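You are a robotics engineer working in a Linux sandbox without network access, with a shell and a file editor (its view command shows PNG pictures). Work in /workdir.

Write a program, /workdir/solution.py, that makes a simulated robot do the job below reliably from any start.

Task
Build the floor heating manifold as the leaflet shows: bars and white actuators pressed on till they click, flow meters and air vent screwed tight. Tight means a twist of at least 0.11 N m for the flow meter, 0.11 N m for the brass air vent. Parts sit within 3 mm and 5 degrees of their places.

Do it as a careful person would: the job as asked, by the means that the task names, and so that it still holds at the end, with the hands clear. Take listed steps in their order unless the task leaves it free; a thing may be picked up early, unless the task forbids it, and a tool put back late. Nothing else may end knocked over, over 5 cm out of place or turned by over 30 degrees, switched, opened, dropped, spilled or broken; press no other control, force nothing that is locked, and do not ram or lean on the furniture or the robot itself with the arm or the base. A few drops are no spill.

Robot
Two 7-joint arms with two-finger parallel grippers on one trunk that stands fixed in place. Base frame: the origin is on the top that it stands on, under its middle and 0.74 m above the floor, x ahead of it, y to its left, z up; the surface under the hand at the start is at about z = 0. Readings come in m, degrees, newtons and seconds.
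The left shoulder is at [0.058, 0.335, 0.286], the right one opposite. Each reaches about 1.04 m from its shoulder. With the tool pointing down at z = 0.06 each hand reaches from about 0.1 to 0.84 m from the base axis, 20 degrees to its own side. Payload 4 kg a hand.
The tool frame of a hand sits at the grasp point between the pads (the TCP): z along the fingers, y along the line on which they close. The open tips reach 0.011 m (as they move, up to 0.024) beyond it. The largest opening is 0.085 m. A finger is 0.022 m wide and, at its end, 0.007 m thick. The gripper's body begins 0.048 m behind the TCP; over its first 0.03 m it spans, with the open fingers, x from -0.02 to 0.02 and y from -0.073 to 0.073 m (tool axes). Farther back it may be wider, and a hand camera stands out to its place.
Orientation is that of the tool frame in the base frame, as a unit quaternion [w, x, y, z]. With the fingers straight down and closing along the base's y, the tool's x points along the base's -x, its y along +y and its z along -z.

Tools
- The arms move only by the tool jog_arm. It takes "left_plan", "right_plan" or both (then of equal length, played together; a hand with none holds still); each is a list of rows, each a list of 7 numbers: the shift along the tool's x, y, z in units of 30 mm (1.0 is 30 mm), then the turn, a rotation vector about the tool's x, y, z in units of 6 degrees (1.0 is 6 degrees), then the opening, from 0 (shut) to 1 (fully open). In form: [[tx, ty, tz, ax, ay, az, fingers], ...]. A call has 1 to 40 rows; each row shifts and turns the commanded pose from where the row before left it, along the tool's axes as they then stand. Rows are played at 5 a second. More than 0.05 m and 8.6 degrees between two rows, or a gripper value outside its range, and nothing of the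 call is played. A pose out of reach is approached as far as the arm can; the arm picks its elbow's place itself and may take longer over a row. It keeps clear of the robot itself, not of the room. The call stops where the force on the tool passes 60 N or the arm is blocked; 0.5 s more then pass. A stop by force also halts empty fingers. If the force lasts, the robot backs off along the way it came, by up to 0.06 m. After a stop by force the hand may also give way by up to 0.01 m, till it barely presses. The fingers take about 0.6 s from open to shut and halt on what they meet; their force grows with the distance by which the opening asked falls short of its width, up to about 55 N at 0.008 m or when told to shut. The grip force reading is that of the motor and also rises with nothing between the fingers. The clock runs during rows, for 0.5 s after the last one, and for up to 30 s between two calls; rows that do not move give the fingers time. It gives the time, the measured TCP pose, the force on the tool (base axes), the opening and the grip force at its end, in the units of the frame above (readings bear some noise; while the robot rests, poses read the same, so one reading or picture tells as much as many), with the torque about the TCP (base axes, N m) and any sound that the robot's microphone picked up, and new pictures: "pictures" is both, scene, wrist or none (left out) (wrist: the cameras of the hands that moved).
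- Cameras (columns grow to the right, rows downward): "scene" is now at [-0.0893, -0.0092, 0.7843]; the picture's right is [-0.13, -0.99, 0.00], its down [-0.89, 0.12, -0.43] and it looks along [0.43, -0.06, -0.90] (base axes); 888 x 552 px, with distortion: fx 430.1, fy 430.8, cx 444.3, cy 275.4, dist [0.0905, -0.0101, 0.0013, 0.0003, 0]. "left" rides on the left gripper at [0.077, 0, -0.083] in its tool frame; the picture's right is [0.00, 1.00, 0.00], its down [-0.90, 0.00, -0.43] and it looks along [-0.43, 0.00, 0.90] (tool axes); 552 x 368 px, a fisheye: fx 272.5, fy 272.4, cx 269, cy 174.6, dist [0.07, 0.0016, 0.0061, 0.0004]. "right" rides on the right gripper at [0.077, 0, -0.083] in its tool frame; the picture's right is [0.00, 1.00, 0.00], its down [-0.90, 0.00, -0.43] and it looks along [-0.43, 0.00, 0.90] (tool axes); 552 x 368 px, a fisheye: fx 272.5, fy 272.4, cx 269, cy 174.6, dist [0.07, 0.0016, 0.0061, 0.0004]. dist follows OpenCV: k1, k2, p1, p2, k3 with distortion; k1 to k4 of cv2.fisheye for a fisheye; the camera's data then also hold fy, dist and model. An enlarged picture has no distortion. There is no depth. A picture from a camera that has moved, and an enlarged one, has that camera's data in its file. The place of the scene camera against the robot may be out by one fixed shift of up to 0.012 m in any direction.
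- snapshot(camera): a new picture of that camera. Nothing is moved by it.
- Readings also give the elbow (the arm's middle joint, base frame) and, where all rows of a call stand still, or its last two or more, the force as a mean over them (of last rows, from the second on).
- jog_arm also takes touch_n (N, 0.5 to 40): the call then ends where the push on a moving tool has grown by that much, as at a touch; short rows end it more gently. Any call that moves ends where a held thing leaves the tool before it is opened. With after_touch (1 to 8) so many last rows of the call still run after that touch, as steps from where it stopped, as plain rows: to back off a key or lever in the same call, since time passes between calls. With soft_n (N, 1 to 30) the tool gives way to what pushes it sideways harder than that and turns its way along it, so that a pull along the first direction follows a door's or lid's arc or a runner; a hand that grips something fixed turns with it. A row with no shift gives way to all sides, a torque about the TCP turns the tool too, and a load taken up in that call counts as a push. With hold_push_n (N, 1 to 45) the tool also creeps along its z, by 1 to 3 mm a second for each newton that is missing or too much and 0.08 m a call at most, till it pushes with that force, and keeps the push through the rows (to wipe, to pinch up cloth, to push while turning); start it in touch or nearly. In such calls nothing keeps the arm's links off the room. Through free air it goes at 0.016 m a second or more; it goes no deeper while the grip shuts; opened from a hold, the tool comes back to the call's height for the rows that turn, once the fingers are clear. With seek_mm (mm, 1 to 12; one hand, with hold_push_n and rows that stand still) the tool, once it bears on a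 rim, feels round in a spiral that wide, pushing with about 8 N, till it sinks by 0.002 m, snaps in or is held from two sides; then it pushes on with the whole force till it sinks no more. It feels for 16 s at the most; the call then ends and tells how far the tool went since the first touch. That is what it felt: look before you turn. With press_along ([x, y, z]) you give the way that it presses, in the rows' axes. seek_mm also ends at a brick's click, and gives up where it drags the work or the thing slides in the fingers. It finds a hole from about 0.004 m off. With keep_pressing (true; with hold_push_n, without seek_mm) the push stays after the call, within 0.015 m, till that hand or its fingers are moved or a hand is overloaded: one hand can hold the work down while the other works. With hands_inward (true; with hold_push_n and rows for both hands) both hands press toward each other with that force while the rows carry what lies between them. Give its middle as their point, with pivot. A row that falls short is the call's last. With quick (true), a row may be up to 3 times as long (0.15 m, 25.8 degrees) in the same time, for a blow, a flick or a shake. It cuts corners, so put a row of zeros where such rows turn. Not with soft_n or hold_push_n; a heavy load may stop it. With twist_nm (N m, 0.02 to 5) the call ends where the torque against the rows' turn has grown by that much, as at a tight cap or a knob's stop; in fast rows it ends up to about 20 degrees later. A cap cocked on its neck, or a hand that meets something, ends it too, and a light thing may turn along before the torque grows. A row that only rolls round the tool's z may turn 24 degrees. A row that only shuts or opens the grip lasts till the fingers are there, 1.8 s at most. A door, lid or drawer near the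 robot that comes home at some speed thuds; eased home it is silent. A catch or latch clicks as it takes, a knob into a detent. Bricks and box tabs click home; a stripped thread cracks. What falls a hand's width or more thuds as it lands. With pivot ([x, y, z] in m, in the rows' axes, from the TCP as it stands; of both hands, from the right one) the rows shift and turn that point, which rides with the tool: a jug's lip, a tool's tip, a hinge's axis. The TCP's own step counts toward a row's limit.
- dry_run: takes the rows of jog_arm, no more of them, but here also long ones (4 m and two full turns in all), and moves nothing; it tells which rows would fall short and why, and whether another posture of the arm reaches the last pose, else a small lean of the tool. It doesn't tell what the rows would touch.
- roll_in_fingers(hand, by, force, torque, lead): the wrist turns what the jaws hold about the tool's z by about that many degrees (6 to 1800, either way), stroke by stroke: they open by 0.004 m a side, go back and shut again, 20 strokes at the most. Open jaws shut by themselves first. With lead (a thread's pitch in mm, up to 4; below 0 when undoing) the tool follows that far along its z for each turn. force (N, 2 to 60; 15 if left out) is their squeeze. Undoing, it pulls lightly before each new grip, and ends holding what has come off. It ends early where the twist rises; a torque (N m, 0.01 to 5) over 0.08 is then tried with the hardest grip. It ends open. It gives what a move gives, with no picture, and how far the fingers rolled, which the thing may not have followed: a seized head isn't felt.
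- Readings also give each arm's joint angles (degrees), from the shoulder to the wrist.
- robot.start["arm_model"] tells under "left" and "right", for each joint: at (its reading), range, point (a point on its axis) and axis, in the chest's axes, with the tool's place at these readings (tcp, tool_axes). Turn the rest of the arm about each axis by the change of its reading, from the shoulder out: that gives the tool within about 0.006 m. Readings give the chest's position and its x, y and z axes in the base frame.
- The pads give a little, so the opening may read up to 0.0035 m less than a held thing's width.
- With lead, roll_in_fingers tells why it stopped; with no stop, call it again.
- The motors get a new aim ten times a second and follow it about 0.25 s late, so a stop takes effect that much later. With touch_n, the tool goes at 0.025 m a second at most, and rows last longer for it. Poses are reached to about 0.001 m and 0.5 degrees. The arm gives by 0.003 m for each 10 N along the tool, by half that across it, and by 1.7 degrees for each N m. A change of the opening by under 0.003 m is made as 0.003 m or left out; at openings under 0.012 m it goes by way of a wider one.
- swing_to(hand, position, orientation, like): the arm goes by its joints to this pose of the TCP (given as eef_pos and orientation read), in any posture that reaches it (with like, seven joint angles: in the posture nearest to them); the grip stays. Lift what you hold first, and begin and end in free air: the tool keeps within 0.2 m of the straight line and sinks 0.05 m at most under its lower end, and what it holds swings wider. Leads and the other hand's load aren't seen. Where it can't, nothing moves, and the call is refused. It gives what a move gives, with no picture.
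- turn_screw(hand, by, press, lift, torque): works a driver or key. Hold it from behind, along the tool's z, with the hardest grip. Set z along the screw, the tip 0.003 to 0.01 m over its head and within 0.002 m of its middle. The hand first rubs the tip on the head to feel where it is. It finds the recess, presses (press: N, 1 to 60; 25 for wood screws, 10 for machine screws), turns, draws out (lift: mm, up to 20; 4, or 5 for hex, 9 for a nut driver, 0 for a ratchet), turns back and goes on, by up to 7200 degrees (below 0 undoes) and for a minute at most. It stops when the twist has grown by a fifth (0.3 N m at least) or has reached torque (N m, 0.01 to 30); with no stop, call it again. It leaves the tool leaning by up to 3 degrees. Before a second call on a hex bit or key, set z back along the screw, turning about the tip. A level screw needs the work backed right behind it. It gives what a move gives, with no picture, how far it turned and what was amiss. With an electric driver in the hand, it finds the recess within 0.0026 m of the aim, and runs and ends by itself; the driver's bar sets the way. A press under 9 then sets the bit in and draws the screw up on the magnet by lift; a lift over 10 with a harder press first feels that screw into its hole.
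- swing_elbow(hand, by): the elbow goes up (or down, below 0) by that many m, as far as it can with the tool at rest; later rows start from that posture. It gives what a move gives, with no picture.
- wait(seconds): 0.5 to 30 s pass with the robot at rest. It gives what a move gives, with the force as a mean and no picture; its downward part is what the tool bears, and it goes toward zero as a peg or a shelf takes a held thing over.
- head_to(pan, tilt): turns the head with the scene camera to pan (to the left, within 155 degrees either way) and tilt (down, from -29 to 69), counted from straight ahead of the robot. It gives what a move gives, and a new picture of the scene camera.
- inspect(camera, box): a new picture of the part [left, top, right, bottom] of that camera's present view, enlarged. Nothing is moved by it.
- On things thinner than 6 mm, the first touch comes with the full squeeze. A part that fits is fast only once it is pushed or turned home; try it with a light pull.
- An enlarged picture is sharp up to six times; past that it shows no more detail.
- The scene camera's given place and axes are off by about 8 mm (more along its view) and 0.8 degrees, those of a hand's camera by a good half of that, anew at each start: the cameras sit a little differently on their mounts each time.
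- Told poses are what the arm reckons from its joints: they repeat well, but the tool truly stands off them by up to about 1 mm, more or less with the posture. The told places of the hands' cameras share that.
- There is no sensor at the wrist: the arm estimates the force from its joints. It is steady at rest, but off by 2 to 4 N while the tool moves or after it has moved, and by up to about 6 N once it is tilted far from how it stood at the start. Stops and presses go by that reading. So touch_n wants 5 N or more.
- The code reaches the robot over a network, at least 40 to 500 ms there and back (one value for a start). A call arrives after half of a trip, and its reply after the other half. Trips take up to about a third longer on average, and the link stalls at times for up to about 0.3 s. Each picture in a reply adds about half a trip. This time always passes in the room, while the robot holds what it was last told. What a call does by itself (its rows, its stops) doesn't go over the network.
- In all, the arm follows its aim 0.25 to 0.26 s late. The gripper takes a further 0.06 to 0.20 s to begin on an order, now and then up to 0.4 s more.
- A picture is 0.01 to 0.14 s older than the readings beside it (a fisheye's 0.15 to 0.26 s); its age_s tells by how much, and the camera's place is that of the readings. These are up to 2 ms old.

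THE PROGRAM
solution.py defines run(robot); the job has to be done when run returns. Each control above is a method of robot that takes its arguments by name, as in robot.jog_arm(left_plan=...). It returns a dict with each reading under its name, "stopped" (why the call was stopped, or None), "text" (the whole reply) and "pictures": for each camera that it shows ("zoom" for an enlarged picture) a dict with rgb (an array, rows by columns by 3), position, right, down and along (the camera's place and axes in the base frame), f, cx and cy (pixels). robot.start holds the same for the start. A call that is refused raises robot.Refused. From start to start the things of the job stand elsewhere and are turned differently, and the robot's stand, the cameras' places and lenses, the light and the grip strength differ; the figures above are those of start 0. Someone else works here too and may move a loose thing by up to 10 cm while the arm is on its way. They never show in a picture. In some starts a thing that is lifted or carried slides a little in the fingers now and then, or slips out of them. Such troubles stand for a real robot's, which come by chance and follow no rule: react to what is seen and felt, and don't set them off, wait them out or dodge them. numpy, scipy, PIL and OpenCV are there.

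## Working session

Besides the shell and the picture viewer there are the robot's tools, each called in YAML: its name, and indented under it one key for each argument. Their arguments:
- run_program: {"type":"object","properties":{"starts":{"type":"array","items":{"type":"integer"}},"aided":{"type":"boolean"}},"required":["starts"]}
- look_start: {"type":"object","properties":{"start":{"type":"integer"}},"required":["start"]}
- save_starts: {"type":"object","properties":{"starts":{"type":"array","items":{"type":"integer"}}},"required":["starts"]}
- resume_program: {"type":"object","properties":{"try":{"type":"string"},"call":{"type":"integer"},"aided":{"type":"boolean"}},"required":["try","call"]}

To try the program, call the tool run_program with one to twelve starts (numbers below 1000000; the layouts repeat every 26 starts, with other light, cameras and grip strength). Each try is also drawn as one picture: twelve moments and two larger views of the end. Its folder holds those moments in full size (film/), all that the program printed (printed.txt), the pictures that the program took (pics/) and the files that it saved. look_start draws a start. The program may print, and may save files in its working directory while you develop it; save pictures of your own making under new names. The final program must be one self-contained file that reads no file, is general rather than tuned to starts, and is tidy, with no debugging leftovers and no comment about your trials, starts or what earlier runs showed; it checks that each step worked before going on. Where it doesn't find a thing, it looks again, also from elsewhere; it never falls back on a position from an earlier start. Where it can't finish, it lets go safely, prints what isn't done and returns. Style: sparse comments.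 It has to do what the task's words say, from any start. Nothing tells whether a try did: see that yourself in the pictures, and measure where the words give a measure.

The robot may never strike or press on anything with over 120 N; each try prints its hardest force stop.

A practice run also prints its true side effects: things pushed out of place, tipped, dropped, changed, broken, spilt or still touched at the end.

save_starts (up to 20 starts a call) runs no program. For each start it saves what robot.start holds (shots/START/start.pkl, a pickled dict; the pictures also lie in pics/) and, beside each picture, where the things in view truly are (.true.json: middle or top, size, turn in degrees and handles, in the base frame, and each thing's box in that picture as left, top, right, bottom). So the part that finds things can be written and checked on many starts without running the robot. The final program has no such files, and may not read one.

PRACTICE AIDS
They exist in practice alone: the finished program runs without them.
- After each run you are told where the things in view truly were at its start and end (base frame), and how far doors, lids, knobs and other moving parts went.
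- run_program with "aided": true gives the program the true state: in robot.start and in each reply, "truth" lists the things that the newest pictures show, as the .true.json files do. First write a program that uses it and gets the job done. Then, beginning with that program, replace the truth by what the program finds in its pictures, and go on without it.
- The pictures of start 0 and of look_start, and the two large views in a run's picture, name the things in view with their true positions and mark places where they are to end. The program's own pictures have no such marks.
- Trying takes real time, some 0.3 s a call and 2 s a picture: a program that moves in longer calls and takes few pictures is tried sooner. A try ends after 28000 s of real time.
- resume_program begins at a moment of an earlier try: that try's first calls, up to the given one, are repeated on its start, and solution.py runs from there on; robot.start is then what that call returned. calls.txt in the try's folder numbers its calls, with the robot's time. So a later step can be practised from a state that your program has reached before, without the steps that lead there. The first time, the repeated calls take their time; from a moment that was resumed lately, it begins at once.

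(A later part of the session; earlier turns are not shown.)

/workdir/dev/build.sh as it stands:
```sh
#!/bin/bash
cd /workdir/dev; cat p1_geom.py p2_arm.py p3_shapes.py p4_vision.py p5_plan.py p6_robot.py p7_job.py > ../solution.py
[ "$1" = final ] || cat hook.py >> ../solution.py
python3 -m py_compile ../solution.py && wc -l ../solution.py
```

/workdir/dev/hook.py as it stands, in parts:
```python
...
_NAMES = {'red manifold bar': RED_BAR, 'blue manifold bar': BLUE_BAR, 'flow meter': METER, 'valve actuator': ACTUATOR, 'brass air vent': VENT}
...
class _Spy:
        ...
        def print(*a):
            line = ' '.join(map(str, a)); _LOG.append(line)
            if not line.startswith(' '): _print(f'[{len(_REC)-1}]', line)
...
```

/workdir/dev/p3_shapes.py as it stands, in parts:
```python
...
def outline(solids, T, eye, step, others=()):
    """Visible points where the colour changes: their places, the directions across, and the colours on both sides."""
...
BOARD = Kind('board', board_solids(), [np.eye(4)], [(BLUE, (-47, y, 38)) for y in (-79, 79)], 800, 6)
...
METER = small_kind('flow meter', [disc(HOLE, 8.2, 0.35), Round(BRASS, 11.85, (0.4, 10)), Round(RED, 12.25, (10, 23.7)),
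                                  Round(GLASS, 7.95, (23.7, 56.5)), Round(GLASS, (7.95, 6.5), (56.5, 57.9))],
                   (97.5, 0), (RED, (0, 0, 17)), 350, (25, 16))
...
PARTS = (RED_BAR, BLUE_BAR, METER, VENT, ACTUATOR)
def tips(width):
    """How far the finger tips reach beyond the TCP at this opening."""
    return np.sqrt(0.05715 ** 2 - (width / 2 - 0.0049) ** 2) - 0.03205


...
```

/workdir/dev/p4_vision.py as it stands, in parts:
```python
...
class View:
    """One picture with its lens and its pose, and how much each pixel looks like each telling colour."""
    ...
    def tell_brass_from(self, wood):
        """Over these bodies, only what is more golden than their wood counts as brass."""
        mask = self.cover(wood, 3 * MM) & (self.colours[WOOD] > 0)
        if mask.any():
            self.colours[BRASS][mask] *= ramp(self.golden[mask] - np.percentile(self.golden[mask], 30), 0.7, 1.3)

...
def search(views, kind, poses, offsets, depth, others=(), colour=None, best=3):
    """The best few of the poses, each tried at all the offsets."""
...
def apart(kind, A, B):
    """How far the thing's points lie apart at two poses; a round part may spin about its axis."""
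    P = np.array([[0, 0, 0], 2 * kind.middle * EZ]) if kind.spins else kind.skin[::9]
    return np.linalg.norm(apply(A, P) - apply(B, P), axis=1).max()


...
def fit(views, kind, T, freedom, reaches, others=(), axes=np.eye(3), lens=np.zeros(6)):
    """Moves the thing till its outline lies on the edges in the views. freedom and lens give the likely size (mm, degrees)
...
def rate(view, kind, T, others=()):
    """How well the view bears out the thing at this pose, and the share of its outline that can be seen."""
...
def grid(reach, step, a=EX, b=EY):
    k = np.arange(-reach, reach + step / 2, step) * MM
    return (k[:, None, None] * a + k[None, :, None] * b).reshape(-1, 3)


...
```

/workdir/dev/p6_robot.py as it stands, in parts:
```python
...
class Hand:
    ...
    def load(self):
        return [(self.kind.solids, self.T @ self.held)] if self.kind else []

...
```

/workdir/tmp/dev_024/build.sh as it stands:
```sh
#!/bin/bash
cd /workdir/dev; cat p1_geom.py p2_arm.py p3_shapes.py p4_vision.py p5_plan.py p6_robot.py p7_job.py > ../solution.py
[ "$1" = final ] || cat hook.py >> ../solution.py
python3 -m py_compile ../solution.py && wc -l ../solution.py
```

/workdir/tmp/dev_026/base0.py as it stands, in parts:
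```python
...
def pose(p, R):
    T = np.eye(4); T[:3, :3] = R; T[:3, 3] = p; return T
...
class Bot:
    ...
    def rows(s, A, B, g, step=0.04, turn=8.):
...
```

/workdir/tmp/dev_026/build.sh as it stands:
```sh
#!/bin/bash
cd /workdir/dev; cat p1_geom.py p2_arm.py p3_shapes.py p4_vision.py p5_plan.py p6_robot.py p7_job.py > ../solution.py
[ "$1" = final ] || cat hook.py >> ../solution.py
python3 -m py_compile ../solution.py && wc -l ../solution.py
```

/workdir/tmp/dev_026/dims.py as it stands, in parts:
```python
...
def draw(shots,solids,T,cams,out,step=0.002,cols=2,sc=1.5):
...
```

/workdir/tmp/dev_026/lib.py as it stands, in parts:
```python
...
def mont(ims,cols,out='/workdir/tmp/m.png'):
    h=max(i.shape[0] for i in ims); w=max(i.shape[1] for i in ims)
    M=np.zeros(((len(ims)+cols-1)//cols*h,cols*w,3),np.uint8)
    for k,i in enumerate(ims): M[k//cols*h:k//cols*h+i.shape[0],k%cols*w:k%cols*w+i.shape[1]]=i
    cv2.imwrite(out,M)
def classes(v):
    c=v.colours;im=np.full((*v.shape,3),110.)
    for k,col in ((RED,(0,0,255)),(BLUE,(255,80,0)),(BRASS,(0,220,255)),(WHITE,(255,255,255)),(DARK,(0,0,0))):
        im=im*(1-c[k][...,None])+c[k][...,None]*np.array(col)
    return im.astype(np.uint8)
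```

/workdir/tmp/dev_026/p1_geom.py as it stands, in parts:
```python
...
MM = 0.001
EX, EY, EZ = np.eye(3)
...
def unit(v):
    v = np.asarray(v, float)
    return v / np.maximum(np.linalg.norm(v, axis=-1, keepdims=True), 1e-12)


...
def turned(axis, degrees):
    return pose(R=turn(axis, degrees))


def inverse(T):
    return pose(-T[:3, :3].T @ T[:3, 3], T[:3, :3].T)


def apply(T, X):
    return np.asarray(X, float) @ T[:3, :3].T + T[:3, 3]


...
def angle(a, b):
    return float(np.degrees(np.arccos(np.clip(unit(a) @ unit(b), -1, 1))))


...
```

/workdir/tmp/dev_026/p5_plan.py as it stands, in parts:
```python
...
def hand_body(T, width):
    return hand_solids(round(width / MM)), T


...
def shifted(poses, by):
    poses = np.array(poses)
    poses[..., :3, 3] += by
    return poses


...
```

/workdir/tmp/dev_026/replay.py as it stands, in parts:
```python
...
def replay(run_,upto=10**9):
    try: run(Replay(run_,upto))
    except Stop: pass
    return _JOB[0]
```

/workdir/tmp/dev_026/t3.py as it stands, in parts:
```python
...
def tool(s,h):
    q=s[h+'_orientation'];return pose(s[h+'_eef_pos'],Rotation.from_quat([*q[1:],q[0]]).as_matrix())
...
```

```bash
cd /workdir; sed -n 70,100p dev/fake.py; cat > tmp/t_1019.py <<'E'
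exec(open('/workdir/dev/replay.py').read())
rec,V=pickle.load(open('/workdir/runs/026_start1019/rec.pkl','rb'));V={o['n']:o for o in V}
ims=[]
for n in (295,297,299,301):
    o=V[n];p=dict(o['pic']);p['rgb']=cv2.imdecode(p['rgb'],1);v=View(p);v.T=o['T'];h=o['hands']['left']
    v.tell_brass_from([(BOARD.solids[:1],o['board'])])
    g=hand_body(h['T'],h['width']);v.robot=[(g[0][:2]+g[0][6:],g[1])]
    T=h['T']@V[297]['hands']['left']['held'];T2=h['T']@V[299]['hands']['left']['held']
    print(n,rate(v,METER,T),rate(v,METER,T2),[ (np.array(t['centre'])-apply(T,METER.middle))*1000 for t in o['truth'] if t['name']=='flow meter' and np.linalg.norm(np.array(t['centre'])-T[:3,3])<.05])
    im=draw(v,[(METER.solids,T)],p['rgb'],1.4);im=draw(v,[(METER.solids,T2)],p['rgb'],1.4,(255,0,255),im);ims.append(im[150:650,130:630])
    if n==297: c=cv2.resize(classes(v),None,fx=1.4,fy=1.4)[150:650,130:630];r=cv2.resize(p['rgb'][...,::-1],None,fx=1.4,fy=1.4)[150:650,130:630]
mont(ims+[c,r],3)
E
OPENBLAS_NUM_THREADS=1 python3 tmp/t_1019.py
```

```text
def take(s,kind,held,width,top):
    s.link.robot.expect=width;_take(s,kind,held,width,top)
    print(f'    {s.side} takes {kind.name} at',s.T[:3,3]*1000,'tilt %.0f'%angle(s.T[:3,2],-EZ),'held',held[:3,3]*1000,'%.0f'%angle(held[:3,2],-EZ),s.q.round())
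Hand.take=take
_travel=Bench.travel
def travel(s,hand,ways):
    try:
        r=s.link.robot;n=len(r.high);q=hand.q;T=hand.T;k=_travel(s,hand,ways)
        if r.high[n:] and max(r.high[n:])>195: print('   HIGH',sys._getframe(1).f_code.co_name,hand.kind.name,hand.side,np.array(r.high[n:]).round(),T[:3,3]*1000,q.round(),'->',hand.T[:3,3]*1000,hand.q.round())
        return k
    except Trouble:
        m=s.mover(hand);print('   PROBLEM travel from',sys._getframe(1).f_code.co_name,hand.side,'n',len(ways),'q',hand.q.round(),'gap',m.arm_gap(np.array([hand.q]))*1000,m.tool_gap(hand.T[None])*1000,'other',s.other(hand).T[:3,3]*1000,s.other(hand).T[:3,2],s.other(hand).q.round(),[(q.round(),m.gap(np.array([q]))*1000) for _,_,q in ways[:2]]);raise
Bench.travel=travel
if __name__=='__main__':
  for i in map(int,sys.argv[1:]):
    t0=time.time();r=Fake(i);job=Dry(r);job.lay=layout(i);r.job=job;r.high=[];print('layout',i,'edge %.2f'%job.lay[0])
    if not job.persist('PROBLEM setup',job.set_up,3): continue
    for kind,seat_ in STEPS:
        try:
            if not job.persist('PROBLEM '+kind.name,job.build,3): print('FAILED');job.fitted.append((kind,seat_))
        except KeyError: print('    missing',kind.name);job.fitted.append((kind,seat_))
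    print('  calls',r.n,'swing s %.0f'%(r.deg/22),'time %.0f'%(time.time()-t0),'carry n',len(r.high),np.percentile(r.high,[10,50,90,100]).round())
295 (np.float32(0.6712278), np.float64(0.47368421052631576)) (np.float32(0.69334733), np.float64(0.5026455026455027)) [array([0.3, 0.5, 0.7])]
297 (np.float32(0.56195456), np.float64(0.47368421052631576)) (np.float32(0.671429), np.float64(0.5026455026455027)) [array([0.3, 0.9, 0.4])]
299 (np.float32(0.58949333), np.float64(0.47368421052631576)) (np.float32(0.6290476), np.float64(0.5026455026455027)) [array([0.5, 0.5, 0.5])]
301 (np.float32(0.5873908), np.float64(0.47368421052631576)) (np.float32(0.60949206), np.float64(0.5026455026455027)) [array([0.6, 0.4, 0.5]), array([ -0.4,  48.4, -40.5])]
```

View /workdir/tmp/m.png

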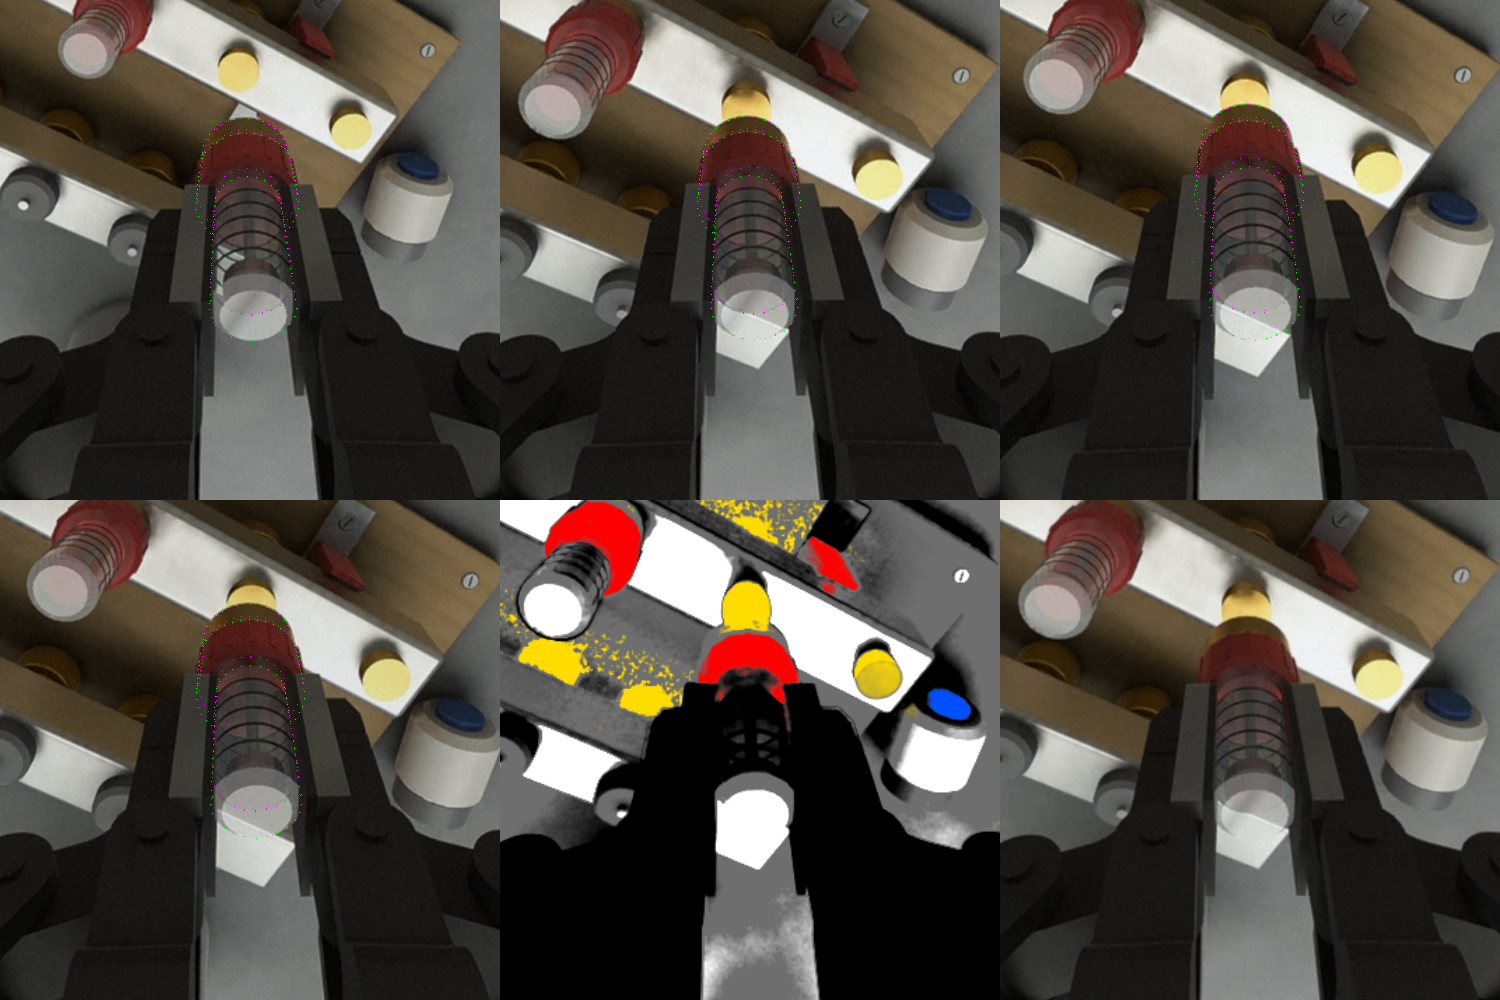

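```bash
cd /workdir; cat > tmp/t_held.py <<'E'
exec(open('/workdir/dev/replay.py').read())
KINDS={k.name:k for k in PARTS};out=[]
for f in sorted(glob.glob('/workdir/runs/*/rec.pkl'))[int(sys.argv[1])::2]:
    rec,V=pickle.load(open(f,'rb'))
    for k,o in enumerate(V):
        if o['by']!='check_held' or V[k-1]['by']=='hand_over' or not o['truth']: continue
        h=o['hands'][o['side']];kind=KINDS[h['kind']];tool=h['T'];T=tool@h['held'];axes=tool[:3,:3]
        tr=[t for t in o['truth'] if _NAMES.get(t['name']) is kind]
        mid=lambda T:apply(T,kind.middle if kind.spins else [-.005,0,.001])
        if not tr: continue
        tr=min(tr,key=lambda t:np.linalg.norm(t['centre']-mid(T)))
        if np.linalg.norm(tr['centre']-mid(T))>.03: continue
        p=dict(o['pic']);p['rgb']=cv2.imdecode(p['rgb'],1);g=hand_body(tool,h['width'])
        view=View(p,robot=[(g[0][:2]+g[0][6:],g[1])]);view.T=o['T'];view.tell_brass_from([(BOARD.solids[:1],o['board'])]);views=[view]
        pivot,down=tool@pose(EZ*(tips(h['width'])-0.012)),unit(axes[2,1]*axes[:,1]-EZ)
        slid=[pivot@turned(EY,tilt)@inverse(pivot)@shifted(T,by*MM*down) for tilt in range(-16,17,4) for by in (0,6)]
        offsets=grid(7.5,1.5,unit(np.cross(axes[:,1],pivot[:3,3]-view.eye)),axes[:,1]/6)
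        starts=[T]+[s for _,s in search([view],kind,slid,offsets,1.5*MM,view.robot,best=1)]
        C=[fit(views,kind,T,[1.2,0.6,1.2,0.4,1.5,0.4],[2.5,1.5,1,0.8],axes=axes)]+[fit(views,kind,s,[4,0.7,4,0.5,4,0.5],[4,3,2,1.2,0.8],axes=axes) for s in starts]
        e0=len(outline(kind.solids,T,view.eye,kind.step)[0]);rows=[]
        for c in [T]+C:
            sc=rate(view,kind,c)[0]*min(1,len(outline(kind.solids,c,view.eye,kind.step)[0])/e0)**.7
            d=mid(c)-mid(T);ray=unit(mid(T)-view.eye)
            rows.append([sc,apart(kind,c,T)*1000,d@ray*1000,np.linalg.norm(np.cross(d,ray))*1000,*((mid(c)-tr['centre'])*1000),angle(c[:3,2],EZ)-tr['tilt']])
        out.append((f.split('/')[-2],o['n'],kind.name,h['held'][2,2]<-.85,np.array(rows)))
pickle.dump(out,open(f'/workdir/tmp/held{sys.argv[1]}.pkl','wb'));print(len(out))
E
export OPENBLAS_NUM_THREADS=1; (timeout 570 python3 tmp/t_held.py 0 & timeout 570 python3 tmp/t_held.py 1; wait)
cat > tmp/t_held2.py <<'E'
import pickle,numpy as np
np.set_printoptions(suppress=True,precision=1,linewidth=200)
D=pickle.load(open('/workdir/tmp/held0.pkl','rb'))+pickle.load(open('/workdir/tmp/held1.pkl','rb'))
SZ={'flow meter':31,'air vent':30,'actuator':31,'red bar':127,'blue bar':127}
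err=lambda r:np.linalg.norm(r[...,4:7],axis=-1)
for name,n,k,top,R in D:
    C=R[1:];m=C[:,0]-.25*np.minimum(C[:,1]/SZ[k],.5)+.03*np.array([1,0,0]);c=m.argmax()
    if (c and C[c,1]>2.5) or err(C[c])>3.2 or err(R[0])>4:
        print(name[2:],n,k[:6],'top' if top else 'side',f'prior e{err(R[0]):.1f}/{R[0,7]:.0f} |',' | '.join(f"{'*' if i==c else ''}{r[0]:.2f} ap{r[1]:.1f} ray{r[2]:.1f} lat{r[3]:.1f} e{err(r):.1f}/{r[7]:.0f}" for i,r in enumerate(C)))
E
python3 tmp/t_held2.py | cut -c1-200
```

```text
349
371
9_start20 120 blue b top prior e2.0/0 | 0.89 ap1.4 ray-0.7 lat0.7 e2.6/1 | *0.94 ap6.6 ray1.2 lat1.0 e3.2/3 | 0.94 ap6.5 ray1.6 lat1.0 e3.4/2
9_start20 218 flow m top prior e2.9/0 | *0.82 ap2.0 ray-0.5 lat1.5 e3.3/1 | 0.84 ap2.4 ray1.4 lat1.8 e1.5/1 | 0.84 ap2.3 ray1.1 lat1.8 e1.8/1
1_start12 177 flow m side prior e0.5/-1 | 0.82 ap1.9 ray1.0 lat1.0 e1.3/-2 | 0.83 ap2.2 ray1.4 lat0.9 e1.4/-2 | *0.88 ap2.8 ray1.7 lat0.8 e1.6/-3
5_start1009 380 air ve top prior e3.0/-1 | *0.61 ap0.5 ray0.5 lat0.1 e3.4/-1 | 0.62 ap0.6 ray0.5 lat0.1 e3.5/-1 | 0.62 ap0.7 ray0.6 lat0.1 e3.5/-1
5_start1009 471 actuat top prior e4.5/0 | *0.61 ap3.2 ray2.8 lat1.4 e1.7/0 | 0.61 ap3.4 ray3.0 lat1.4 e1.5/0 | 0.61 ap3.4 ray3.0 lat1.4 e1.5/0
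6_start1010 74 red ba top prior e4.0/-1 | *0.94 ap6.9 ray2.8 lat1.9 e1.5/1 | 0.90 ap13.5 ray5.9 lat1.4 e2.1/2 | 0.91 ap13.4 ray5.9 lat1.4 e2.1/2
6_start1010 112 blue b side prior e7.9/-0 | 0.53 ap11.2 ray2.6 lat2.0 e4.7/-0 | *0.95 ap22.3 ray6.7 lat3.5 e0.9/-0 | 0.91 ap31.3 ray9.1 lat4.2 e2.6/-0
6_start1010 130 blue b top prior e3.3/0 | 0.79 ap2.1 ray1.3 lat0.5 e3.6/0 | 0.89 ap7.0 ray1.8 lat2.4 e3.0/2 | *0.89 ap7.0 ray1.8 lat2.4 e3.0/2
6_start1010 132 blue b top prior e3.6/-2 | *0.93 ap0.5 ray0.2 lat0.1 e3.7/-2 | 0.94 ap0.6 ray0.2 lat0.1 e3.8/-2 | 0.94 ap0.6 ray0.2 lat0.1 e3.8/-2
6_start1010 176 flow m top prior e4.0/0 | *0.78 ap2.4 ray2.0 lat0.8 e1.8/1 | 0.79 ap5.5 ray5.2 lat0.8 e1.8/1 | 0.78 ap5.2 ray5.0 lat0.8 e1.6/1
6_start1012 384 air ve top prior e2.8/-2 | *0.83 ap0.6 ray0.6 lat0.1 e3.3/-2 | 0.83 ap0.7 ray0.7 lat0.1 e3.4/-2 | 0.83 ap0.8 ray0.7 lat0.1 e3.5/-2
6_start1012 386 air ve top prior e3.7/-2 | *0.83 ap0.1 ray0.0 lat0.1 e3.8/-2 | 0.83 ap0.1 ray0.0 lat0.1 e3.8/-2 | 0.83 ap0.1 ray0.0 lat0.1 e3.8/-2
6_start1014 70 red ba top prior e1.4/-1 | 0.87 ap3.1 ray0.2 lat0.2 e1.6/0 | 0.82 ap4.2 ray0.6 lat0.1 e1.9/1 | *0.94 ap7.2 ray-1.0 lat2.0 e2.5/1
6_start1016 70 red ba top prior e1.0/0 | 0.85 ap3.5 ray1.1 lat0.4 e2.0/1 | *0.90 ap5.4 ray0.1 lat1.2 e1.7/2 | 0.81 ap3.5 ray1.4 lat0.8 e2.3/1
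6_start1016 120 blue b top prior e1.3/-1 | 0.88 ap1.8 ray0.4 lat0.2 e1.2/-0 | *0.93 ap7.5 ray2.3 lat0.2 e1.9/1 | 0.89 ap7.3 ray3.4 lat0.5 e2.7/1
6_start1020 138 blue b top prior e3.6/0 | 0.55 ap2.4 ray-0.5 lat0.8 e3.2/1 | *0.66 ap7.4 ray-1.0 lat2.8 e2.5/2 | 0.55 ap9.2 ray2.9 lat1.0 e4.4/3
8_start13 344 actuat side prior e2.2/-0 | 0.42 ap1.0 ray-0.5 lat0.8 e1.8/1 | 0.42 ap1.1 ray-0.6 lat0.8 e1.9/1 | *0.50 ap3.5 ray0.3 lat0.6 e1.6/-6
0_start12 188 blue b top prior e1.0/-1 | 0.66 ap2.6 ray0.1 lat0.3 e1.1/0 | *0.75 ap4.6 ray-1.2 lat0.3 e2.1/1 | 0.75 ap4.5 ray-1.2 lat0.3 e2.1/1
5_start1006 56 red ba side prior e5.2/-0 | *0.88 ap10.6 ray2.4 lat2.2 e2.3/-0 | 0.87 ap12.1 ray2.7 lat2.3 e2.2/-0 | 0.87 ap12.2 ray2.7 lat2.3 e2.1/-0
5_start1006 163 flow m side prior e17.7/-28 | *0.48 ap1.9 ray1.7 lat0.4 e16.1/-28 | 0.41 ap4.8 ray4.7 lat0.9 e13.7/-28 | 0.58 ap19.6 ray5.4 lat6.6 e9.5/-6
5_start1006 167 flow m side prior e15.5/-28 | *0.52 ap0.4 ray-0.1 lat0.2 e15.5/-27 | 0.53 ap0.6 ray-0.3 lat0.2 e15.6/-27 | 0.52 ap12.3 ray-0.4 lat4.0 e13.4/-10
5_start1006 204 flow m top prior e4.7/-1 | 0.66 ap2.8 ray-1.2 lat1.4 e5.1/1 | *0.76 ap4.9 ray4.0 lat2.7 e0.8/0 | 0.76 ap5.6 ray4.7 lat2.7 e1.4/1
6_start1004 135 blue b top prior e1.6/-2 | 0.91 ap7.6 ray1.3 lat1.4 e2.0/1 | 0.94 ap13.6 ray3.3 lat1.2 e2.5/3 | *0.96 ap11.6 ray4.9 lat1.7 e4.1/1
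6_start1004 137 blue b top prior e4.1/-1 | *0.95 ap0.4 ray0.1 lat0.2 e4.2/-0 | 0.94 ap4.5 ray-1.0 lat0.6 e3.0/1 | 0.95 ap4.7 ray-1.1 lat0.6 e2.9/1
6_start1004 483 air ve top prior e11.4/-141 | 0.25 ap1.2 ray0.3 lat0.7 e11.1/-140 | 0.38 ap7.2 ray6.6 lat1.2 e5.6/-139 | *0.42 ap9.5 ray-2.5 lat0.4 e13.8/-125
6_start1004 486 air ve top prior e13.6/-125 | *0.43 ap0.9 ray-0.8 lat0.1 e14.4/-125 | 0.39 ap1.3 ray-1.3 lat0.1 e14.8/-125 | 0.38 ap6.5 ray0.7 lat0.3 e13.0/-112
6_start1004 488 air ve top prior e14.2/-125 | *0.44 ap0.8 ray0.1 lat0.4 e14.2/-124 | 0.45 ap0.9 ray0.3 lat0.5 e14.1/-124 | 0.39 ap8.0 ray2.1 lat0.6 e12.3/-110
6_start1011 85 red ba top prior e1.5/-3 | 0.82 ap8.6 ray1.8 lat1.2 e1.3/0 | 0.88 ap16.5 ray4.1 lat1.8 e3.2/3 | *0.92 ap11.9 ray2.7 lat1.7 e2.2/1
6_start1013 426 actuat top prior e4.1/-3 | 0.56 ap2.1 ray-0.3 lat1.9 e3.0/-3 | *0.68 ap4.4 ray1.8 lat3.3 e0.4/-0 | 0.68 ap4.4 ray1.8 lat3.3 e0.4/-0
6_start1017 339 air ve top prior e3.0/-2 | *0.61 ap0.7 ray0.6 lat0.1 e3.6/-2 | 0.61 ap0.8 ray0.7 lat0.1 e3.7/-1 | 0.61 ap0.8 ray0.7 lat0.1 e3.8/-1
6_start1019 297 flow m top prior e1.1/0 | 0.57 ap0.1 ray0.0 lat0.1 e1.1/0 | 0.56 ap0.2 ray0.1 lat0.1 e1.2/0 | *0.66 ap6.9 ray5.8 lat2.6 e7.0/4
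6_start1019 299 flow m top prior e7.0/-4 | *0.64 ap0.8 ray-0.7 lat0.1 e6.3/-4 | 0.63 ap4.3 ray-3.8 lat0.2 e3.7/-2 | 0.64 ap5.7 ray-5.0 lat0.3 e2.9/-1
6_start1019 301 flow m top prior e6.3/-4 | *0.61 ap1.3 ray-1.0 lat0.2 e5.4/-3 | 0.68 ap5.5 ray-5.2 lat1.3 e1.2/-3 | 0.57 ap8.4 ray8.0 lat1.9 e14.5/-3
```

```bash
cd /workdir; sed -i 's/s.link.robot.expect=width;/s.link.robot.expect=width[0];/' dev/fake.py; cat tmp/t_roll.py; OPENBLAS_NUM_THREADS=1 python3 tmp/t_roll.py | cut -c1-170 | tail -60
```

```text
import pickle,glob,sys,numpy as np,re
np.set_printoptions(suppress=True,precision=0,linewidth=200)
for f in sorted(sum((glob.glob(f'/workdir/runs/{a}/rec.pkl') for a in sys.argv[1:]),[])):
    rec=pickle.load(open(f,'rb'));rec=rec[0] if isinstance(rec,tuple) else rec
    log=open(f.replace('rec.pkl','log.txt')).read();edge=re.findall(r'edge ([\d.]+)',log)[-1][:5]
    for k,(n,a,r) in enumerate(rec):
        if isinstance(r,str) or n!='swing_to': continue
        st=str(r.get('stopped'))
        if 'left the tool' in st:
            h=a['hand'];p=np.array(r[h+'_eef_pos']);prev=[x[2] for x in rec[:k] if not isinstance(x[2],str) and h+'_eef_pos' in x[2]][-1]
            p0=np.array(prev[h+'_eef_pos']);dt=r['time_s']-prev['time_s']
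            kind=re.search(rf'\[{k}\] travel FAILED the (.*?) slipped',log);kind=kind and kind[1]
            m=re.search(rf'(?:confirm|examine) {kind} [^\n]*?at \[(.*?)\][^\n]*?(-> |score)',log[log.index(f'[{k}] travel FAILED'):]) if kind else None
            print(f[14:-8],k,kind,'edge',edge,'from',p0*1000,'goal',np.array(a['position'])*1000,'slip',p*1000,'dt %.1f'%dt,'found',m and m[1])
```

```bash
cd /workdir; OPENBLAS_NUM_THREADS=1 python3 tmp/t_roll.py '01[89]*' '02[056]*' | cut -c1-180
```

```text
025_start1006 284 flow meter edge 0.382 from [356. 208.  89.] goal [351. 141.  96.] slip [354. 184.  86.] dt 8.3 found None
025_start1009 311 air vent edge 0.470 from [319. 117. 103.] goal [329. 106. 108.] slip [329. 107. 108.] dt 2.2 found None
025_start1009 333 air vent edge 0.470 from [342. 125. 110.] goal [340.  95. 110.] slip [338. 122. 113.] dt 1.6 found None
025_start1009 503 actuator edge 0.470 from [ 342. -492.  178.] goal [ 455. -359.  177.] slip [ 434. -400.  176.] dt 2.1 found None
026_start1004 229 flow meter edge 0.392 from [340. 109. 128.] goal [340. 109. 191.] slip [341. 109. 188.] dt 8.3 found 325.3 229.2  30. 
026_start1004 371 air vent edge 0.392 from [ 15. 122. 101.] goal [231.  87. 141.] slip [227.  89. 141.] dt 6.6 found 347.2  38.5  14.7
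026_start1004 408 air vent edge 0.392 from [340. -15. 195.] goal [ 325. -119.  197.] slip [337. -54. 197.] dt 1.8 found  425.9 -165.5   30. 
026_start1010 397 actuator edge 0.382 from [319.  66. 155.] goal [284. -54. 172.] slip [311.  33. 160.] dt 1.3 found 196.7  33.5  20. 
026_start1010 518 actuator edge 0.382 from [438.  16. 131.] goal [340. 157. 149.] slip [364. 133. 144.] dt 2.2 found None
026_start1011 281 flow meter edge 0.446 from [358. 156. 130.] goal [389.  95. 147.] slip [374. 132. 135.] dt 3.6 found 418.9 165.4  11.5
026_start1012 342 air vent edge 0.680 from [ 324. -166.  129.] goal [309. -97. 163.] slip [ 315. -144.  139.] dt 1.6 found  266.8 -106.2   14.7
026_start1015 168 flow meter edge 0.534 from [339. 202. 118.] goal [340. 127. 135.] slip [338. 147. 128.] dt 2.4 found 389.3 229.1  11.5
```

```bash
cd /workdir; export OPENBLAS_NUM_THREADS=1; (timeout 500 python3 dev/fake.py 16 > tmp/a.txt 2>&1 & timeout 500 python3 dev/fake.py 4 > tmp/b.txt 2>&1; wait); grep -hv takes tmp/a.txt tmp/b.txt | cut -c1-200; dev/build.sh; rm -rf tmp/dev_027; cp -r dev tmp/dev_027
```

```text
layout 16 edge 0.40
   HIGH hand_over actuator right [167. 349. 349. 351. 403. 361.] [  52.3 -479.4   93.7] [-102.   35.  -46.  136.   37.   57.  160.] -> [340.  71. 110.] [ 20.  60.   0. 132.  68. -79.  11.]
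  calls 415 swing s 329 time 103 carry n 95 [ 93. 135. 176. 403.]
layout 4 edge 0.66
  calls 365 swing s 287 time 74 carry n 64 [ 87. 117. 166. 181.]
2096 ../solution.py
```

run_program:
  starts: [5012,5023,5026,5035,5008,5028,5002,5003,5006,5009,5017,5020]
  aided: true

```text
start 5012: the program ran to its end; ended at 1501 s after 492 calls; force stops 0; side effects: none; picture: runs/029_start5012/film.png
truly, at the start (base frame, m): red manifold bar middle [0.224, 0.526, 0.018], turned -82.0 degrees; blue manifold bar middle [0.362, -0.415, 0.018], turned 156.0 degrees; flow meter middle [0.08, 0.198, 0.012], turned 48.0 degrees; valve actuator middle [0.233, -0.267, 0.02], turned -3.0 degrees; flow meter middle [0.285, 0.338, 0.012], turned 162.0 degrees; valve actuator middle [0.474, -0.263, 0.02], turned 73.0 degrees; flow meter middle [0.333, 0.273, 0.012], turned 172.0 degrees; valve actuator middle [0.092, 0.09, 0.02], turned 60.0 degrees; brass air vent middle [0.364, 0.019, 0.015], turned 41.0 degrees; manifold leaflet middle [0.513, 0.035, 0.133], turned -91.0 degrees
truly, at the end (base frame, m): red manifold bar middle [0.292, 0.079, 0.052], turned -90.0 degrees; blue manifold bar middle [0.198, 0.079, 0.052], turned -90.0 degrees; flow meter middle [0.292, 0.025, 0.095], turned -54.0 degrees; valve actuator middle [0.198, 0.125, 0.092], turned -88.0 degrees; flow meter middle [0.292, 0.125, 0.095], turned 32.0 degrees; valve actuator middle [0.198, 0.025, 0.092], turned -109.0 degrees; flow meter middle [0.292, 0.075, 0.095], turned 0.0 degrees; valve actuator middle [0.198, 0.075, 0.092], turned -120.0 degrees; brass air vent middle [0.292, -0.027, 0.094], turned 122.0 degrees
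[338] actuator: the actuator is not where it was
[492] The manifold is built.
[492] calls 492 cpu 216 wall 2723

start 5023: the program ran to its end; ended at 1489 s after 535 calls; force stops 0; side effects: none; picture: runs/029_start5023/film.png
truly, at the start (base frame, m): red manifold bar middle [0.34, 0.151, 0.018], turned -1.0 degrees; blue manifold bar middle [0.168, -0.529, 0.018], turned -15.0 degrees; flow meter middle [0.249, -0.056, 0.012], turned -15.0 degrees; valve actuator middle [0.253, -0.403, 0.02], turned -160.0 degrees; flow meter middle [0.041, 0.231, 0.012], turned 79.0 degrees; valve actuator middle [0.367, -0.524, 0.02], turned 157.0 degrees; flow meter middle [0.405, -0.006, 0.012], turned 158.0 degrees; valve actuator middle [0.017, -0.68, 0.02], turned -157.0 degrees; brass air vent middle [0.162, 0.002, 0.015], turned 48.0 degrees; manifold leaflet middle [0.518, -0.265, 0.133], turned -88.0 degrees
truly, at the end (base frame, m): red manifold bar middle [0.292, -0.221, 0.052], turned -90.0 degrees; blue manifold bar middle [0.198, -0.221, 0.052], turned -90.0 degrees; flow meter middle [0.292, -0.225, 0.095], turned -46.0 degrees; valve actuator middle [0.198, -0.225, 0.092], turned 78.0 degrees; flow meter middle [0.292, -0.275, 0.095], turned 61.0 degrees; valve actuator middle [0.198, -0.175, 0.092], turned 30.0 degrees; flow meter middle [0.292, -0.175, 0.095], turned -72.0 degrees; valve actuator middle [0.198, -0.275, 0.092], turned -120.0 degrees; brass air vent middle [0.292, -0.327, 0.094], turned -10.0 degrees
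[331] air vent: the air vent slipped out of the fingers
[535] The manifold is built.
[535] calls 535 cpu 213 wall 2808

start 5026: the program ran to its end; ended at 1471 s after 531 calls; force stops 0; side effects: none; picture: runs/029_start5026/film.png
truly, at the start (base frame, m): red manifold bar middle [0.44, 0.106, 0.018], turned 4.0 degrees; blue manifold bar middle [0.457, -0.453, 0.018], turned 6.0 degrees; flow meter middle [0.279, 0.175, 0.012], turned -84.0 degrees; valve actuator middle [0.172, -0.366, 0.02], turned 125.0 degrees; flow meter middle [0.082, 0.096, 0.012], turned 102.0 degrees; valve actuator middle [0.231, -0.644, 0.02], turned -139.0 degrees; flow meter middle [0.236, 0.056, 0.012], turned -159.0 degrees; valve actuator middle [0.177, -0.285, 0.02], turned -85.0 degrees; brass air vent middle [0.144, -0.014, 0.015], turned 28.0 degrees; manifold leaflet middle [0.537, -0.17, 0.133], turned -87.0 degrees
truly, at the end (base frame, m): red manifold bar middle [0.342, -0.171, 0.052], turned -90.0 degrees; blue manifold bar middle [0.248, -0.171, 0.052], turned -90.0 degrees; flow meter middle [0.342, -0.125, 0.095], turned -34.0 degrees; valve actuator middle [0.248, -0.125, 0.092], turned 131.0 degrees; flow meter middle [0.342, -0.225, 0.095], turned 19.0 degrees; valve actuator middle [0.248, -0.225, 0.092], turned -120.0 degrees; flow meter middle [0.342, -0.175, 0.095], turned 32.0 degrees; valve actuator middle [0.248, -0.175, 0.092], turned 34.0 degrees; brass air vent middle [0.342, -0.277, 0.094], turned -59.0 degrees
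[531] The manifold is built.
[531] calls 531 cpu 240 wall 2806

start 5035: the program ran to its end; ended at 1373 s after 479 calls; force stops 0; side effects: none; picture: runs/029_start5035/film.png
truly, at the start (base frame, m): red manifold bar middle [0.313, 0.317, 0.018], turned 95.0 degrees; blue manifold bar middle [0.336, -0.491, 0.018], turned -88.0 degrees; flow meter middle [0.078, 0.102, 0.012], turned -84.0 degrees; valve actuator middle [0.434, -0.272, 0.02], turned 83.0 degrees; flow meter middle [0.126, -0.002, 0.012], turned 165.0 degrees; valve actuator middle [0.206, -0.252, 0.02], turned -19.0 degrees; flow meter middle [0.434, 0.224, 0.012], turned 80.0 degrees; valve actuator middle [0.071, -0.467, 0.02], turned -89.0 degrees; brass air vent middle [0.433, -0.008, 0.015], turned 166.0 degrees; manifold leaflet middle [0.583, 0.034, 0.133], turned -89.0 degrees
truly, at the end (base frame, m): red manifold bar middle [0.342, -0.071, 0.052], turned -90.0 degrees; blue manifold bar middle [0.248, -0.071, 0.052], turned -90.0 degrees; flow meter middle [0.342, -0.125, 0.095], turned 34.0 degrees; valve actuator middle [0.248, -0.025, 0.092], turned 151.0 degrees; flow meter middle [0.342, -0.075, 0.095], turned 122.0 degrees; valve actuator middle [0.248, -0.075, 0.092], turned -61.0 degrees; flow meter middle [0.342, -0.025, 0.095], turned -60.0 degrees; valve actuator middle [0.248, -0.125, 0.092], turned -119.0 degrees; brass air vent middle [0.342, -0.177, 0.094], turned 180.0 degrees
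[479] The manifold is built.
[479] calls 479 cpu 203 wall 2649

start 5008: the program ran to its end; ended at 1705 s after 565 calls; force stops 0; side effects: none; picture: runs/029_start5008/film.png
truly, at the start (base frame, m): red manifold bar middle [0.369, -0.118, 0.018], turned -86.0 degrees; blue manifold bar middle [0.256, -0.456, 0.018], turned 169.0 degrees; flow meter middle [0.27, 0.143, 0.012], turned 130.0 degrees; valve actuator middle [0.399, -0.59, 0.02], turned 64.0 degrees; flow meter middle [0.334, 0.239, 0.012], turned 12.0 degrees; valve actuator middle [0.025, -0.453, 0.02], turned -44.0 degrees; flow meter middle [0.248, 0.056, 0.012], turned -78.0 degrees; valve actuator middle [0.218, -0.688, 0.02], turned 100.0 degrees; brass air vent middle [0.015, 0.109, 0.015], turned -88.0 degrees; manifold leaflet middle [0.538, -0.153, 0.133], turned -93.0 degrees
truly, at the end (base frame, m): red manifold bar middle [0.292, -0.221, 0.052], turned -90.0 degrees; blue manifold bar middle [0.198, -0.221, 0.052], turned -90.0 degrees; flow meter middle [0.292, -0.225, 0.095], turned -51.0 degrees; valve actuator middle [0.198, -0.175, 0.092], turned -146.0 degrees; flow meter middle [0.292, -0.175, 0.095], turned 29.0 degrees; valve actuator middle [0.198, -0.225, 0.092], turned 178.0 degrees; flow meter middle [0.292, -0.275, 0.095], turned 22.0 degrees; valve actuator middle [0.198, -0.275, 0.092], turned -128.0 degrees; brass air vent middle [0.292, -0.327, 0.094], turned -88.0 degrees
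[387] actuator: the actuator slipped out of the fingers
[523] actuator: no way was found for the left hand
[565] The manifold is built.
[565] calls 565 cpu 273 wall 3092

start 5028: the program ran to its end; ended at 1725 s after 578 calls; force stops 0; side effects: none; picture: runs/029_start5028/film.png
truly, at the start (base frame, m): red manifold bar middle [0.369, 0.151, 0.018], turned 101.0 degrees; blue manifold bar middle [0.422, -0.566, 0.018], turned -52.0 degrees; flow meter middle [0.193, 0.071, 0.012], turned 37.0 degrees; flow meter middle [0.555, 0.139, 0.012], turned 74.0 degrees; valve actuator middle [0.22, -0.352, 0.02], turned -57.0 degrees; flow meter middle [0.144, 0.159, 0.012], turned -114.0 degrees; valve actuator middle [0.182, -0.627, 0.02], turned -83.0 degrees; brass air vent middle [0.28, 0.167, 0.015], turned -71.0 degrees; water pump pliers middle [0.66, -0.611, 0.008], turned -76.0 degrees
truly, at the end (base frame, m): red manifold bar middle [0.342, -0.171, 0.052], turned -90.0 degrees; blue manifold bar middle [0.248, -0.171, 0.052], turned -90.0 degrees; flow meter middle [0.342, -0.125, 0.095], turned 35.0 degrees; valve actuator middle [0.248, -0.225, 0.092], turned -123.0 degrees; flow meter middle [0.342, -0.175, 0.095], turned -87.0 degrees; valve actuator middle [0.248, -0.175, 0.092], turned 91.0 degrees; flow meter middle [0.342, -0.225, 0.095], turned -36.0 degrees; valve actuator middle [0.248, -0.125, 0.092], turned 142.0 degrees; brass air vent middle [0.342, -0.277, 0.094], turned -28.0 degrees
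[265] flow meter: the flow meter slipped out of the fingers
[504] actuator: the actuator slipped out of the fingers
[578] The manifold is built.
[578] calls 578 cpu 240 wall 3062

start 5002: the program ran to its end; ended at 1666 s after 604 calls; force stops 0; side effects: none; picture: runs/029_start5002/film.png
truly, at the start (base frame, m): red manifold bar middle [0.369, 0.151, 0.018], turned 101.0 degrees; blue manifold bar middle [0.422, -0.566, 0.018], turned -52.0 degrees; flow meter middle [0.193, 0.071, 0.012], turned 37.0 degrees; valve actuator middle [0.082, -0.521, 0.02], turned -143.0 degrees; flow meter middle [0.555, 0.139, 0.012], turned 74.0 degrees; valve actuator middle [0.22, -0.352, 0.02], turned -57.0 degrees; flow meter middle [0.144, 0.159, 0.012], turned -114.0 degrees; valve actuator middle [0.182, -0.627, 0.02], turned -83.0 degrees; brass air vent middle [0.28, 0.167, 0.015], turned -71.0 degrees; manifold leaflet middle [0.603, -0.155, 0.133], turned -97.0 degrees
truly, at the end (base frame, m): red manifold bar middle [0.342, -0.171, 0.052], turned -90.0 degrees; blue manifold bar middle [0.248, -0.171, 0.052], turned -90.0 degrees; flow meter middle [0.342, -0.125, 0.095], turned 3.0 degrees; valve actuator middle [0.248, -0.225, 0.092], turned 166.0 degrees; flow meter middle [0.342, -0.175, 0.095], turned -89.0 degrees; valve actuator middle [0.248, -0.175, 0.092], turned 112.0 degrees; flow meter middle [0.342, -0.225, 0.095], turned 57.0 degrees; valve actuator middle [0.248, -0.125, 0.092], turned 60.0 degrees; brass air vent middle [0.342, -0.277, 0.094], turned -120.0 degrees
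[105] blue bar: the blue bar slipped out of the fingers
[350] air vent: the air vent slipped out of the fingers
[369] air vent: the air vent is not where it was
[552] actuator: the actuator slipped out of the fingers
[604] The manifold is built.
[604] calls 604 cpu 254 wall 2997

start 5003: the program ran to its end; ended at 1385 s after 487 calls; force stops 0; side effects: none; picture: runs/029_start5003/film.png
truly, at the start (base frame, m): red manifold bar middle [0.419, 0.326, 0.018], turned -62.0 degrees; blue manifold bar middle [0.409, -0.385, 0.03], turned -90.0 degrees; flow meter middle [0.205, 0.326, 0.012], turned -169.0 degrees; valve actuator middle [0.278, -0.421, 0.02], turned 143.0 degrees; flow meter middle [0.332, 0.156, 0.012], turned -4.0 degrees; valve actuator middle [0.165, -0.167, 0.02], turned -155.0 degrees; flow meter middle [0.194, 0.39, 0.012], turned -97.0 degrees; valve actuator middle [0.093, -0.487, 0.02], turned 15.0 degrees; brass air vent middle [0.13, 0.187, 0.015], turned 33.0 degrees; manifold leaflet middle [0.559, -0.124, 0.133], turned -92.0 degrees
truly, at the end (base frame, m): red manifold bar middle [0.342, -0.071, 0.052], turned -90.0 degrees; blue manifold bar middle [0.248, -0.071, 0.052], turned -90.0 degrees; flow meter middle [0.342, -0.075, 0.095], turned 16.0 degrees; valve actuator middle [0.248, -0.025, 0.092], turned -77.0 degrees; flow meter middle [0.342, -0.125, 0.095], turned -128.0 degrees; valve actuator middle [0.248, -0.075, 0.092], turned -69.0 degrees; flow meter middle [0.342, -0.025, 0.095], turned -8.0 degrees; valve actuator middle [0.248, -0.125, 0.092], turned -47.0 degrees; brass air vent middle [0.342, -0.177, 0.094], turned 1.0 degrees
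[487] The manifold is built.
[487] calls 487 cpu 200 wall 2662

start 5006: the program ran to its end; ended at 3580 s after 1355 calls; force stops 0; side effects: none; picture: runs/029_start5006/film.png
truly, at the start (base frame, m): red manifold bar middle [0.317, 0.412, 0.018], turned 81.0 degrees; blue manifold bar middle [0.422, -0.377, 0.018], turned 10.0 degrees; flow meter middle [0.369, 0.224, 0.012], turned -158.0 degrees; valve actuator middle [0.078, -0.192, 0.02], turned 50.0 degrees; flow meter middle [0.133, 0.154, 0.012], turned -62.0 degrees; valve actuator middle [0.232, -0.269, 0.02], turned 40.0 degrees; flow meter middle [0.146, 0.443, 0.012], turned -97.0 degrees; valve actuator middle [0.351, -0.242, 0.02], turned 66.0 degrees; brass air vent middle [0.414, -0.033, 0.015], turned 77.0 degrees; manifold leaflet middle [0.603, 0.018, 0.133], turned -84.0 degrees
truly, at the end (base frame, m): red manifold bar middle [0.342, 0.029, 0.052], turned -90.0 degrees; blue manifold bar middle [0.248, 0.029, 0.052], turned -90.0 degrees; flow meter middle [0.342, 0.025, 0.095], turned -103.0 degrees; valve actuator middle [0.248, -0.025, 0.092], turned -179.0 degrees; flow meter middle [0.342, -0.025, 0.095], turned -56.0 degrees; valve actuator middle [0.248, 0.025, 0.092], turned -115.0 degrees; flow meter middle [0.342, 0.075, 0.095], turned -78.0 degrees; valve actuator middle [0.248, 0.075, 0.092], turned -88.0 degrees; brass air vent middle [0.342, -0.077, 0.094], turned 132.0 degrees
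[197] flow meter: the flow meter slipped out of the fingers
[268] flow meter: the flow meter slipped out of the fingers
[391] actuator: the actuator slipped out of the fingers
[560] actuator: no actuator is to be found
[678] actuator: no actuator is to be found
[854] actuator: no actuator is to be found
[963] actuator: no actuator is to be found
[1124] actuator: no actuator is to be found
[1248] actuator: no actuator is to be found
[1355] The manifold is built.
[1355] calls 1355 cpu 531 wall 5022

start 5009: the program ran to its end; ended at 1370 s after 473 calls; force stops 0; side effects: none; picture: runs/029_start5009/film.png
truly, at the start (base frame, m): red manifold bar middle [0.313, 0.317, 0.018], turned 95.0 degrees; blue manifold bar middle [0.336, -0.491, 0.018], turned -88.0 degrees; flow meter middle [0.078, 0.102, 0.012], turned -84.0 degrees; valve actuator middle [0.434, -0.272, 0.02], turned 83.0 degrees; flow meter middle [0.126, -0.002, 0.012], turned 165.0 degrees; valve actuator middle [0.206, -0.252, 0.02], turned -19.0 degrees; flow meter middle [0.434, 0.224, 0.012], turned 80.0 degrees; valve actuator middle [0.071, -0.467, 0.02], turned -89.0 degrees; brass air vent middle [0.433, -0.008, 0.015], turned 166.0 degrees; manifold leaflet middle [0.583, 0.034, 0.133], turned -89.0 degrees
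truly, at the end (base frame, m): red manifold bar middle [0.342, -0.071, 0.052], turned -90.0 degrees; blue manifold bar middle [0.248, -0.071, 0.052], turned -90.0 degrees; flow meter middle [0.342, -0.075, 0.095], turned -60.0 degrees; valve actuator middle [0.248, -0.025, 0.092], turned 90.0 degrees; flow meter middle [0.342, -0.125, 0.095], turned -1.0 degrees; valve actuator middle [0.248, -0.075, 0.092], turned -60.0 degrees; flow meter middle [0.342, -0.025, 0.095], turned -90.0 degrees; valve actuator middle [0.248, -0.125, 0.092], turned -61.0 degrees; brass air vent middle [0.342, -0.177, 0.094], turned -117.0 degrees
[473] The manifold is built.
[473] calls 473 cpu 201 wall 2640

start 5017: the program ran to its end; ended at 1643 s after 621 calls; force stops 0; side effects: none; picture: runs/029_start5017/film.png
truly, at the start (base frame, m): red manifold bar middle [0.509, 0.191, 0.018], turned 54.0 degrees; blue manifold bar middle [0.452, -0.639, 0.018], turned 68.0 degrees; flow meter middle [0.344, 0.062, 0.012], turned -133.0 degrees; valve actuator middle [0.416, -0.292, 0.02], turned -120.0 degrees; flow meter middle [0.247, 0.14, 0.012], turned 84.0 degrees; valve actuator middle [0.255, -0.609, 0.02], turned 114.0 degrees; flow meter middle [0.169, 0.203, 0.012], turned -34.0 degrees; valve actuator middle [0.311, -0.413, 0.02], turned 54.0 degrees; brass air vent middle [0.424, -0.112, 0.015], turned -117.0 degrees; manifold leaflet middle [0.571, -0.164, 0.133], turned -89.0 degrees
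truly, at the end (base frame, m): red manifold bar middle [0.342, -0.171, 0.052], turned -90.0 degrees; blue manifold bar middle [0.248, -0.171, 0.052], turned -90.0 degrees; flow meter middle [0.342, -0.125, 0.095], turned -149.0 degrees; valve actuator middle [0.248, -0.225, 0.092], turned 105.0 degrees; flow meter middle [0.342, -0.225, 0.095], turned 90.0 degrees; valve actuator middle [0.248, -0.125, 0.092], turned 99.0 degrees; flow meter middle [0.342, -0.175, 0.095], turned -136.0 degrees; valve actuator middle [0.248, -0.175, 0.092], turned -34.0 degrees; brass air vent middle [0.342, -0.277, 0.094], turned 111.0 degrees
[222] flow meter: the flow meter slipped out of the fingers
[245] flow meter: the flow meter slipped out of the fingers
[271] flow meter: no way was found for the left hand
[376] air vent: the air vent is not where it was
[498] actuator: the actuator slipped out of the fingers
[621] The manifold is built.
[621] calls 621 cpu 262 wall 2982

start 5020: the program ran to its end; ended at 1346 s after 452 calls; force stops 0; side effects: none; picture: runs/029_start5020/film.png
truly, at the start (base frame, m): red manifold bar middle [0.385, 0.169, 0.018], turned -171.0 degrees; blue manifold bar middle [0.442, -0.503, 0.018], turned 55.0 degrees; flow meter middle [0.303, 0.374, 0.012], turned -8.0 degrees; valve actuator middle [0.443, -0.173, 0.02], turned -32.0 degrees; flow meter middle [0.105, 0.203, 0.012], turned -134.0 degrees; valve actuator middle [0.313, -0.34, 0.02], turned 87.0 degrees; flow meter middle [0.203, 0.096, 0.012], turned -21.0 degrees; valve actuator middle [0.234, -0.433, 0.02], turned -104.0 degrees; brass air vent middle [0.115, 0.116, 0.015], turned 7.0 degrees; manifold leaflet middle [0.587, -0.088, 0.133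], turned -90.0 degrees
truly, at the end (base frame, m): red manifold bar middle [0.342, -0.071, 0.052], turned -90.0 degrees; blue manifold bar middle [0.248, -0.071, 0.052], turned -90.0 degrees; flow meter middle [0.342, -0.025, 0.095], turned -87.0 degrees; valve actuator middle [0.248, -0.075, 0.092], turned -170.0 degrees; flow meter middle [0.342, -0.125, 0.095], turned -46.0 degrees; valve actuator middle [0.248, -0.025, 0.092], turned -168.0 degrees; flow meter middle [0.342, -0.075, 0.095], turned 7.0 degrees; valve actuator middle [0.248, -0.125, 0.092], turned -132.0 degrees; brass air vent middle [0.342, -0.177, 0.094], turned -56.0 degrees
[452] The manifold is built.
[452] calls 452 cpu 197 wall 2617
```

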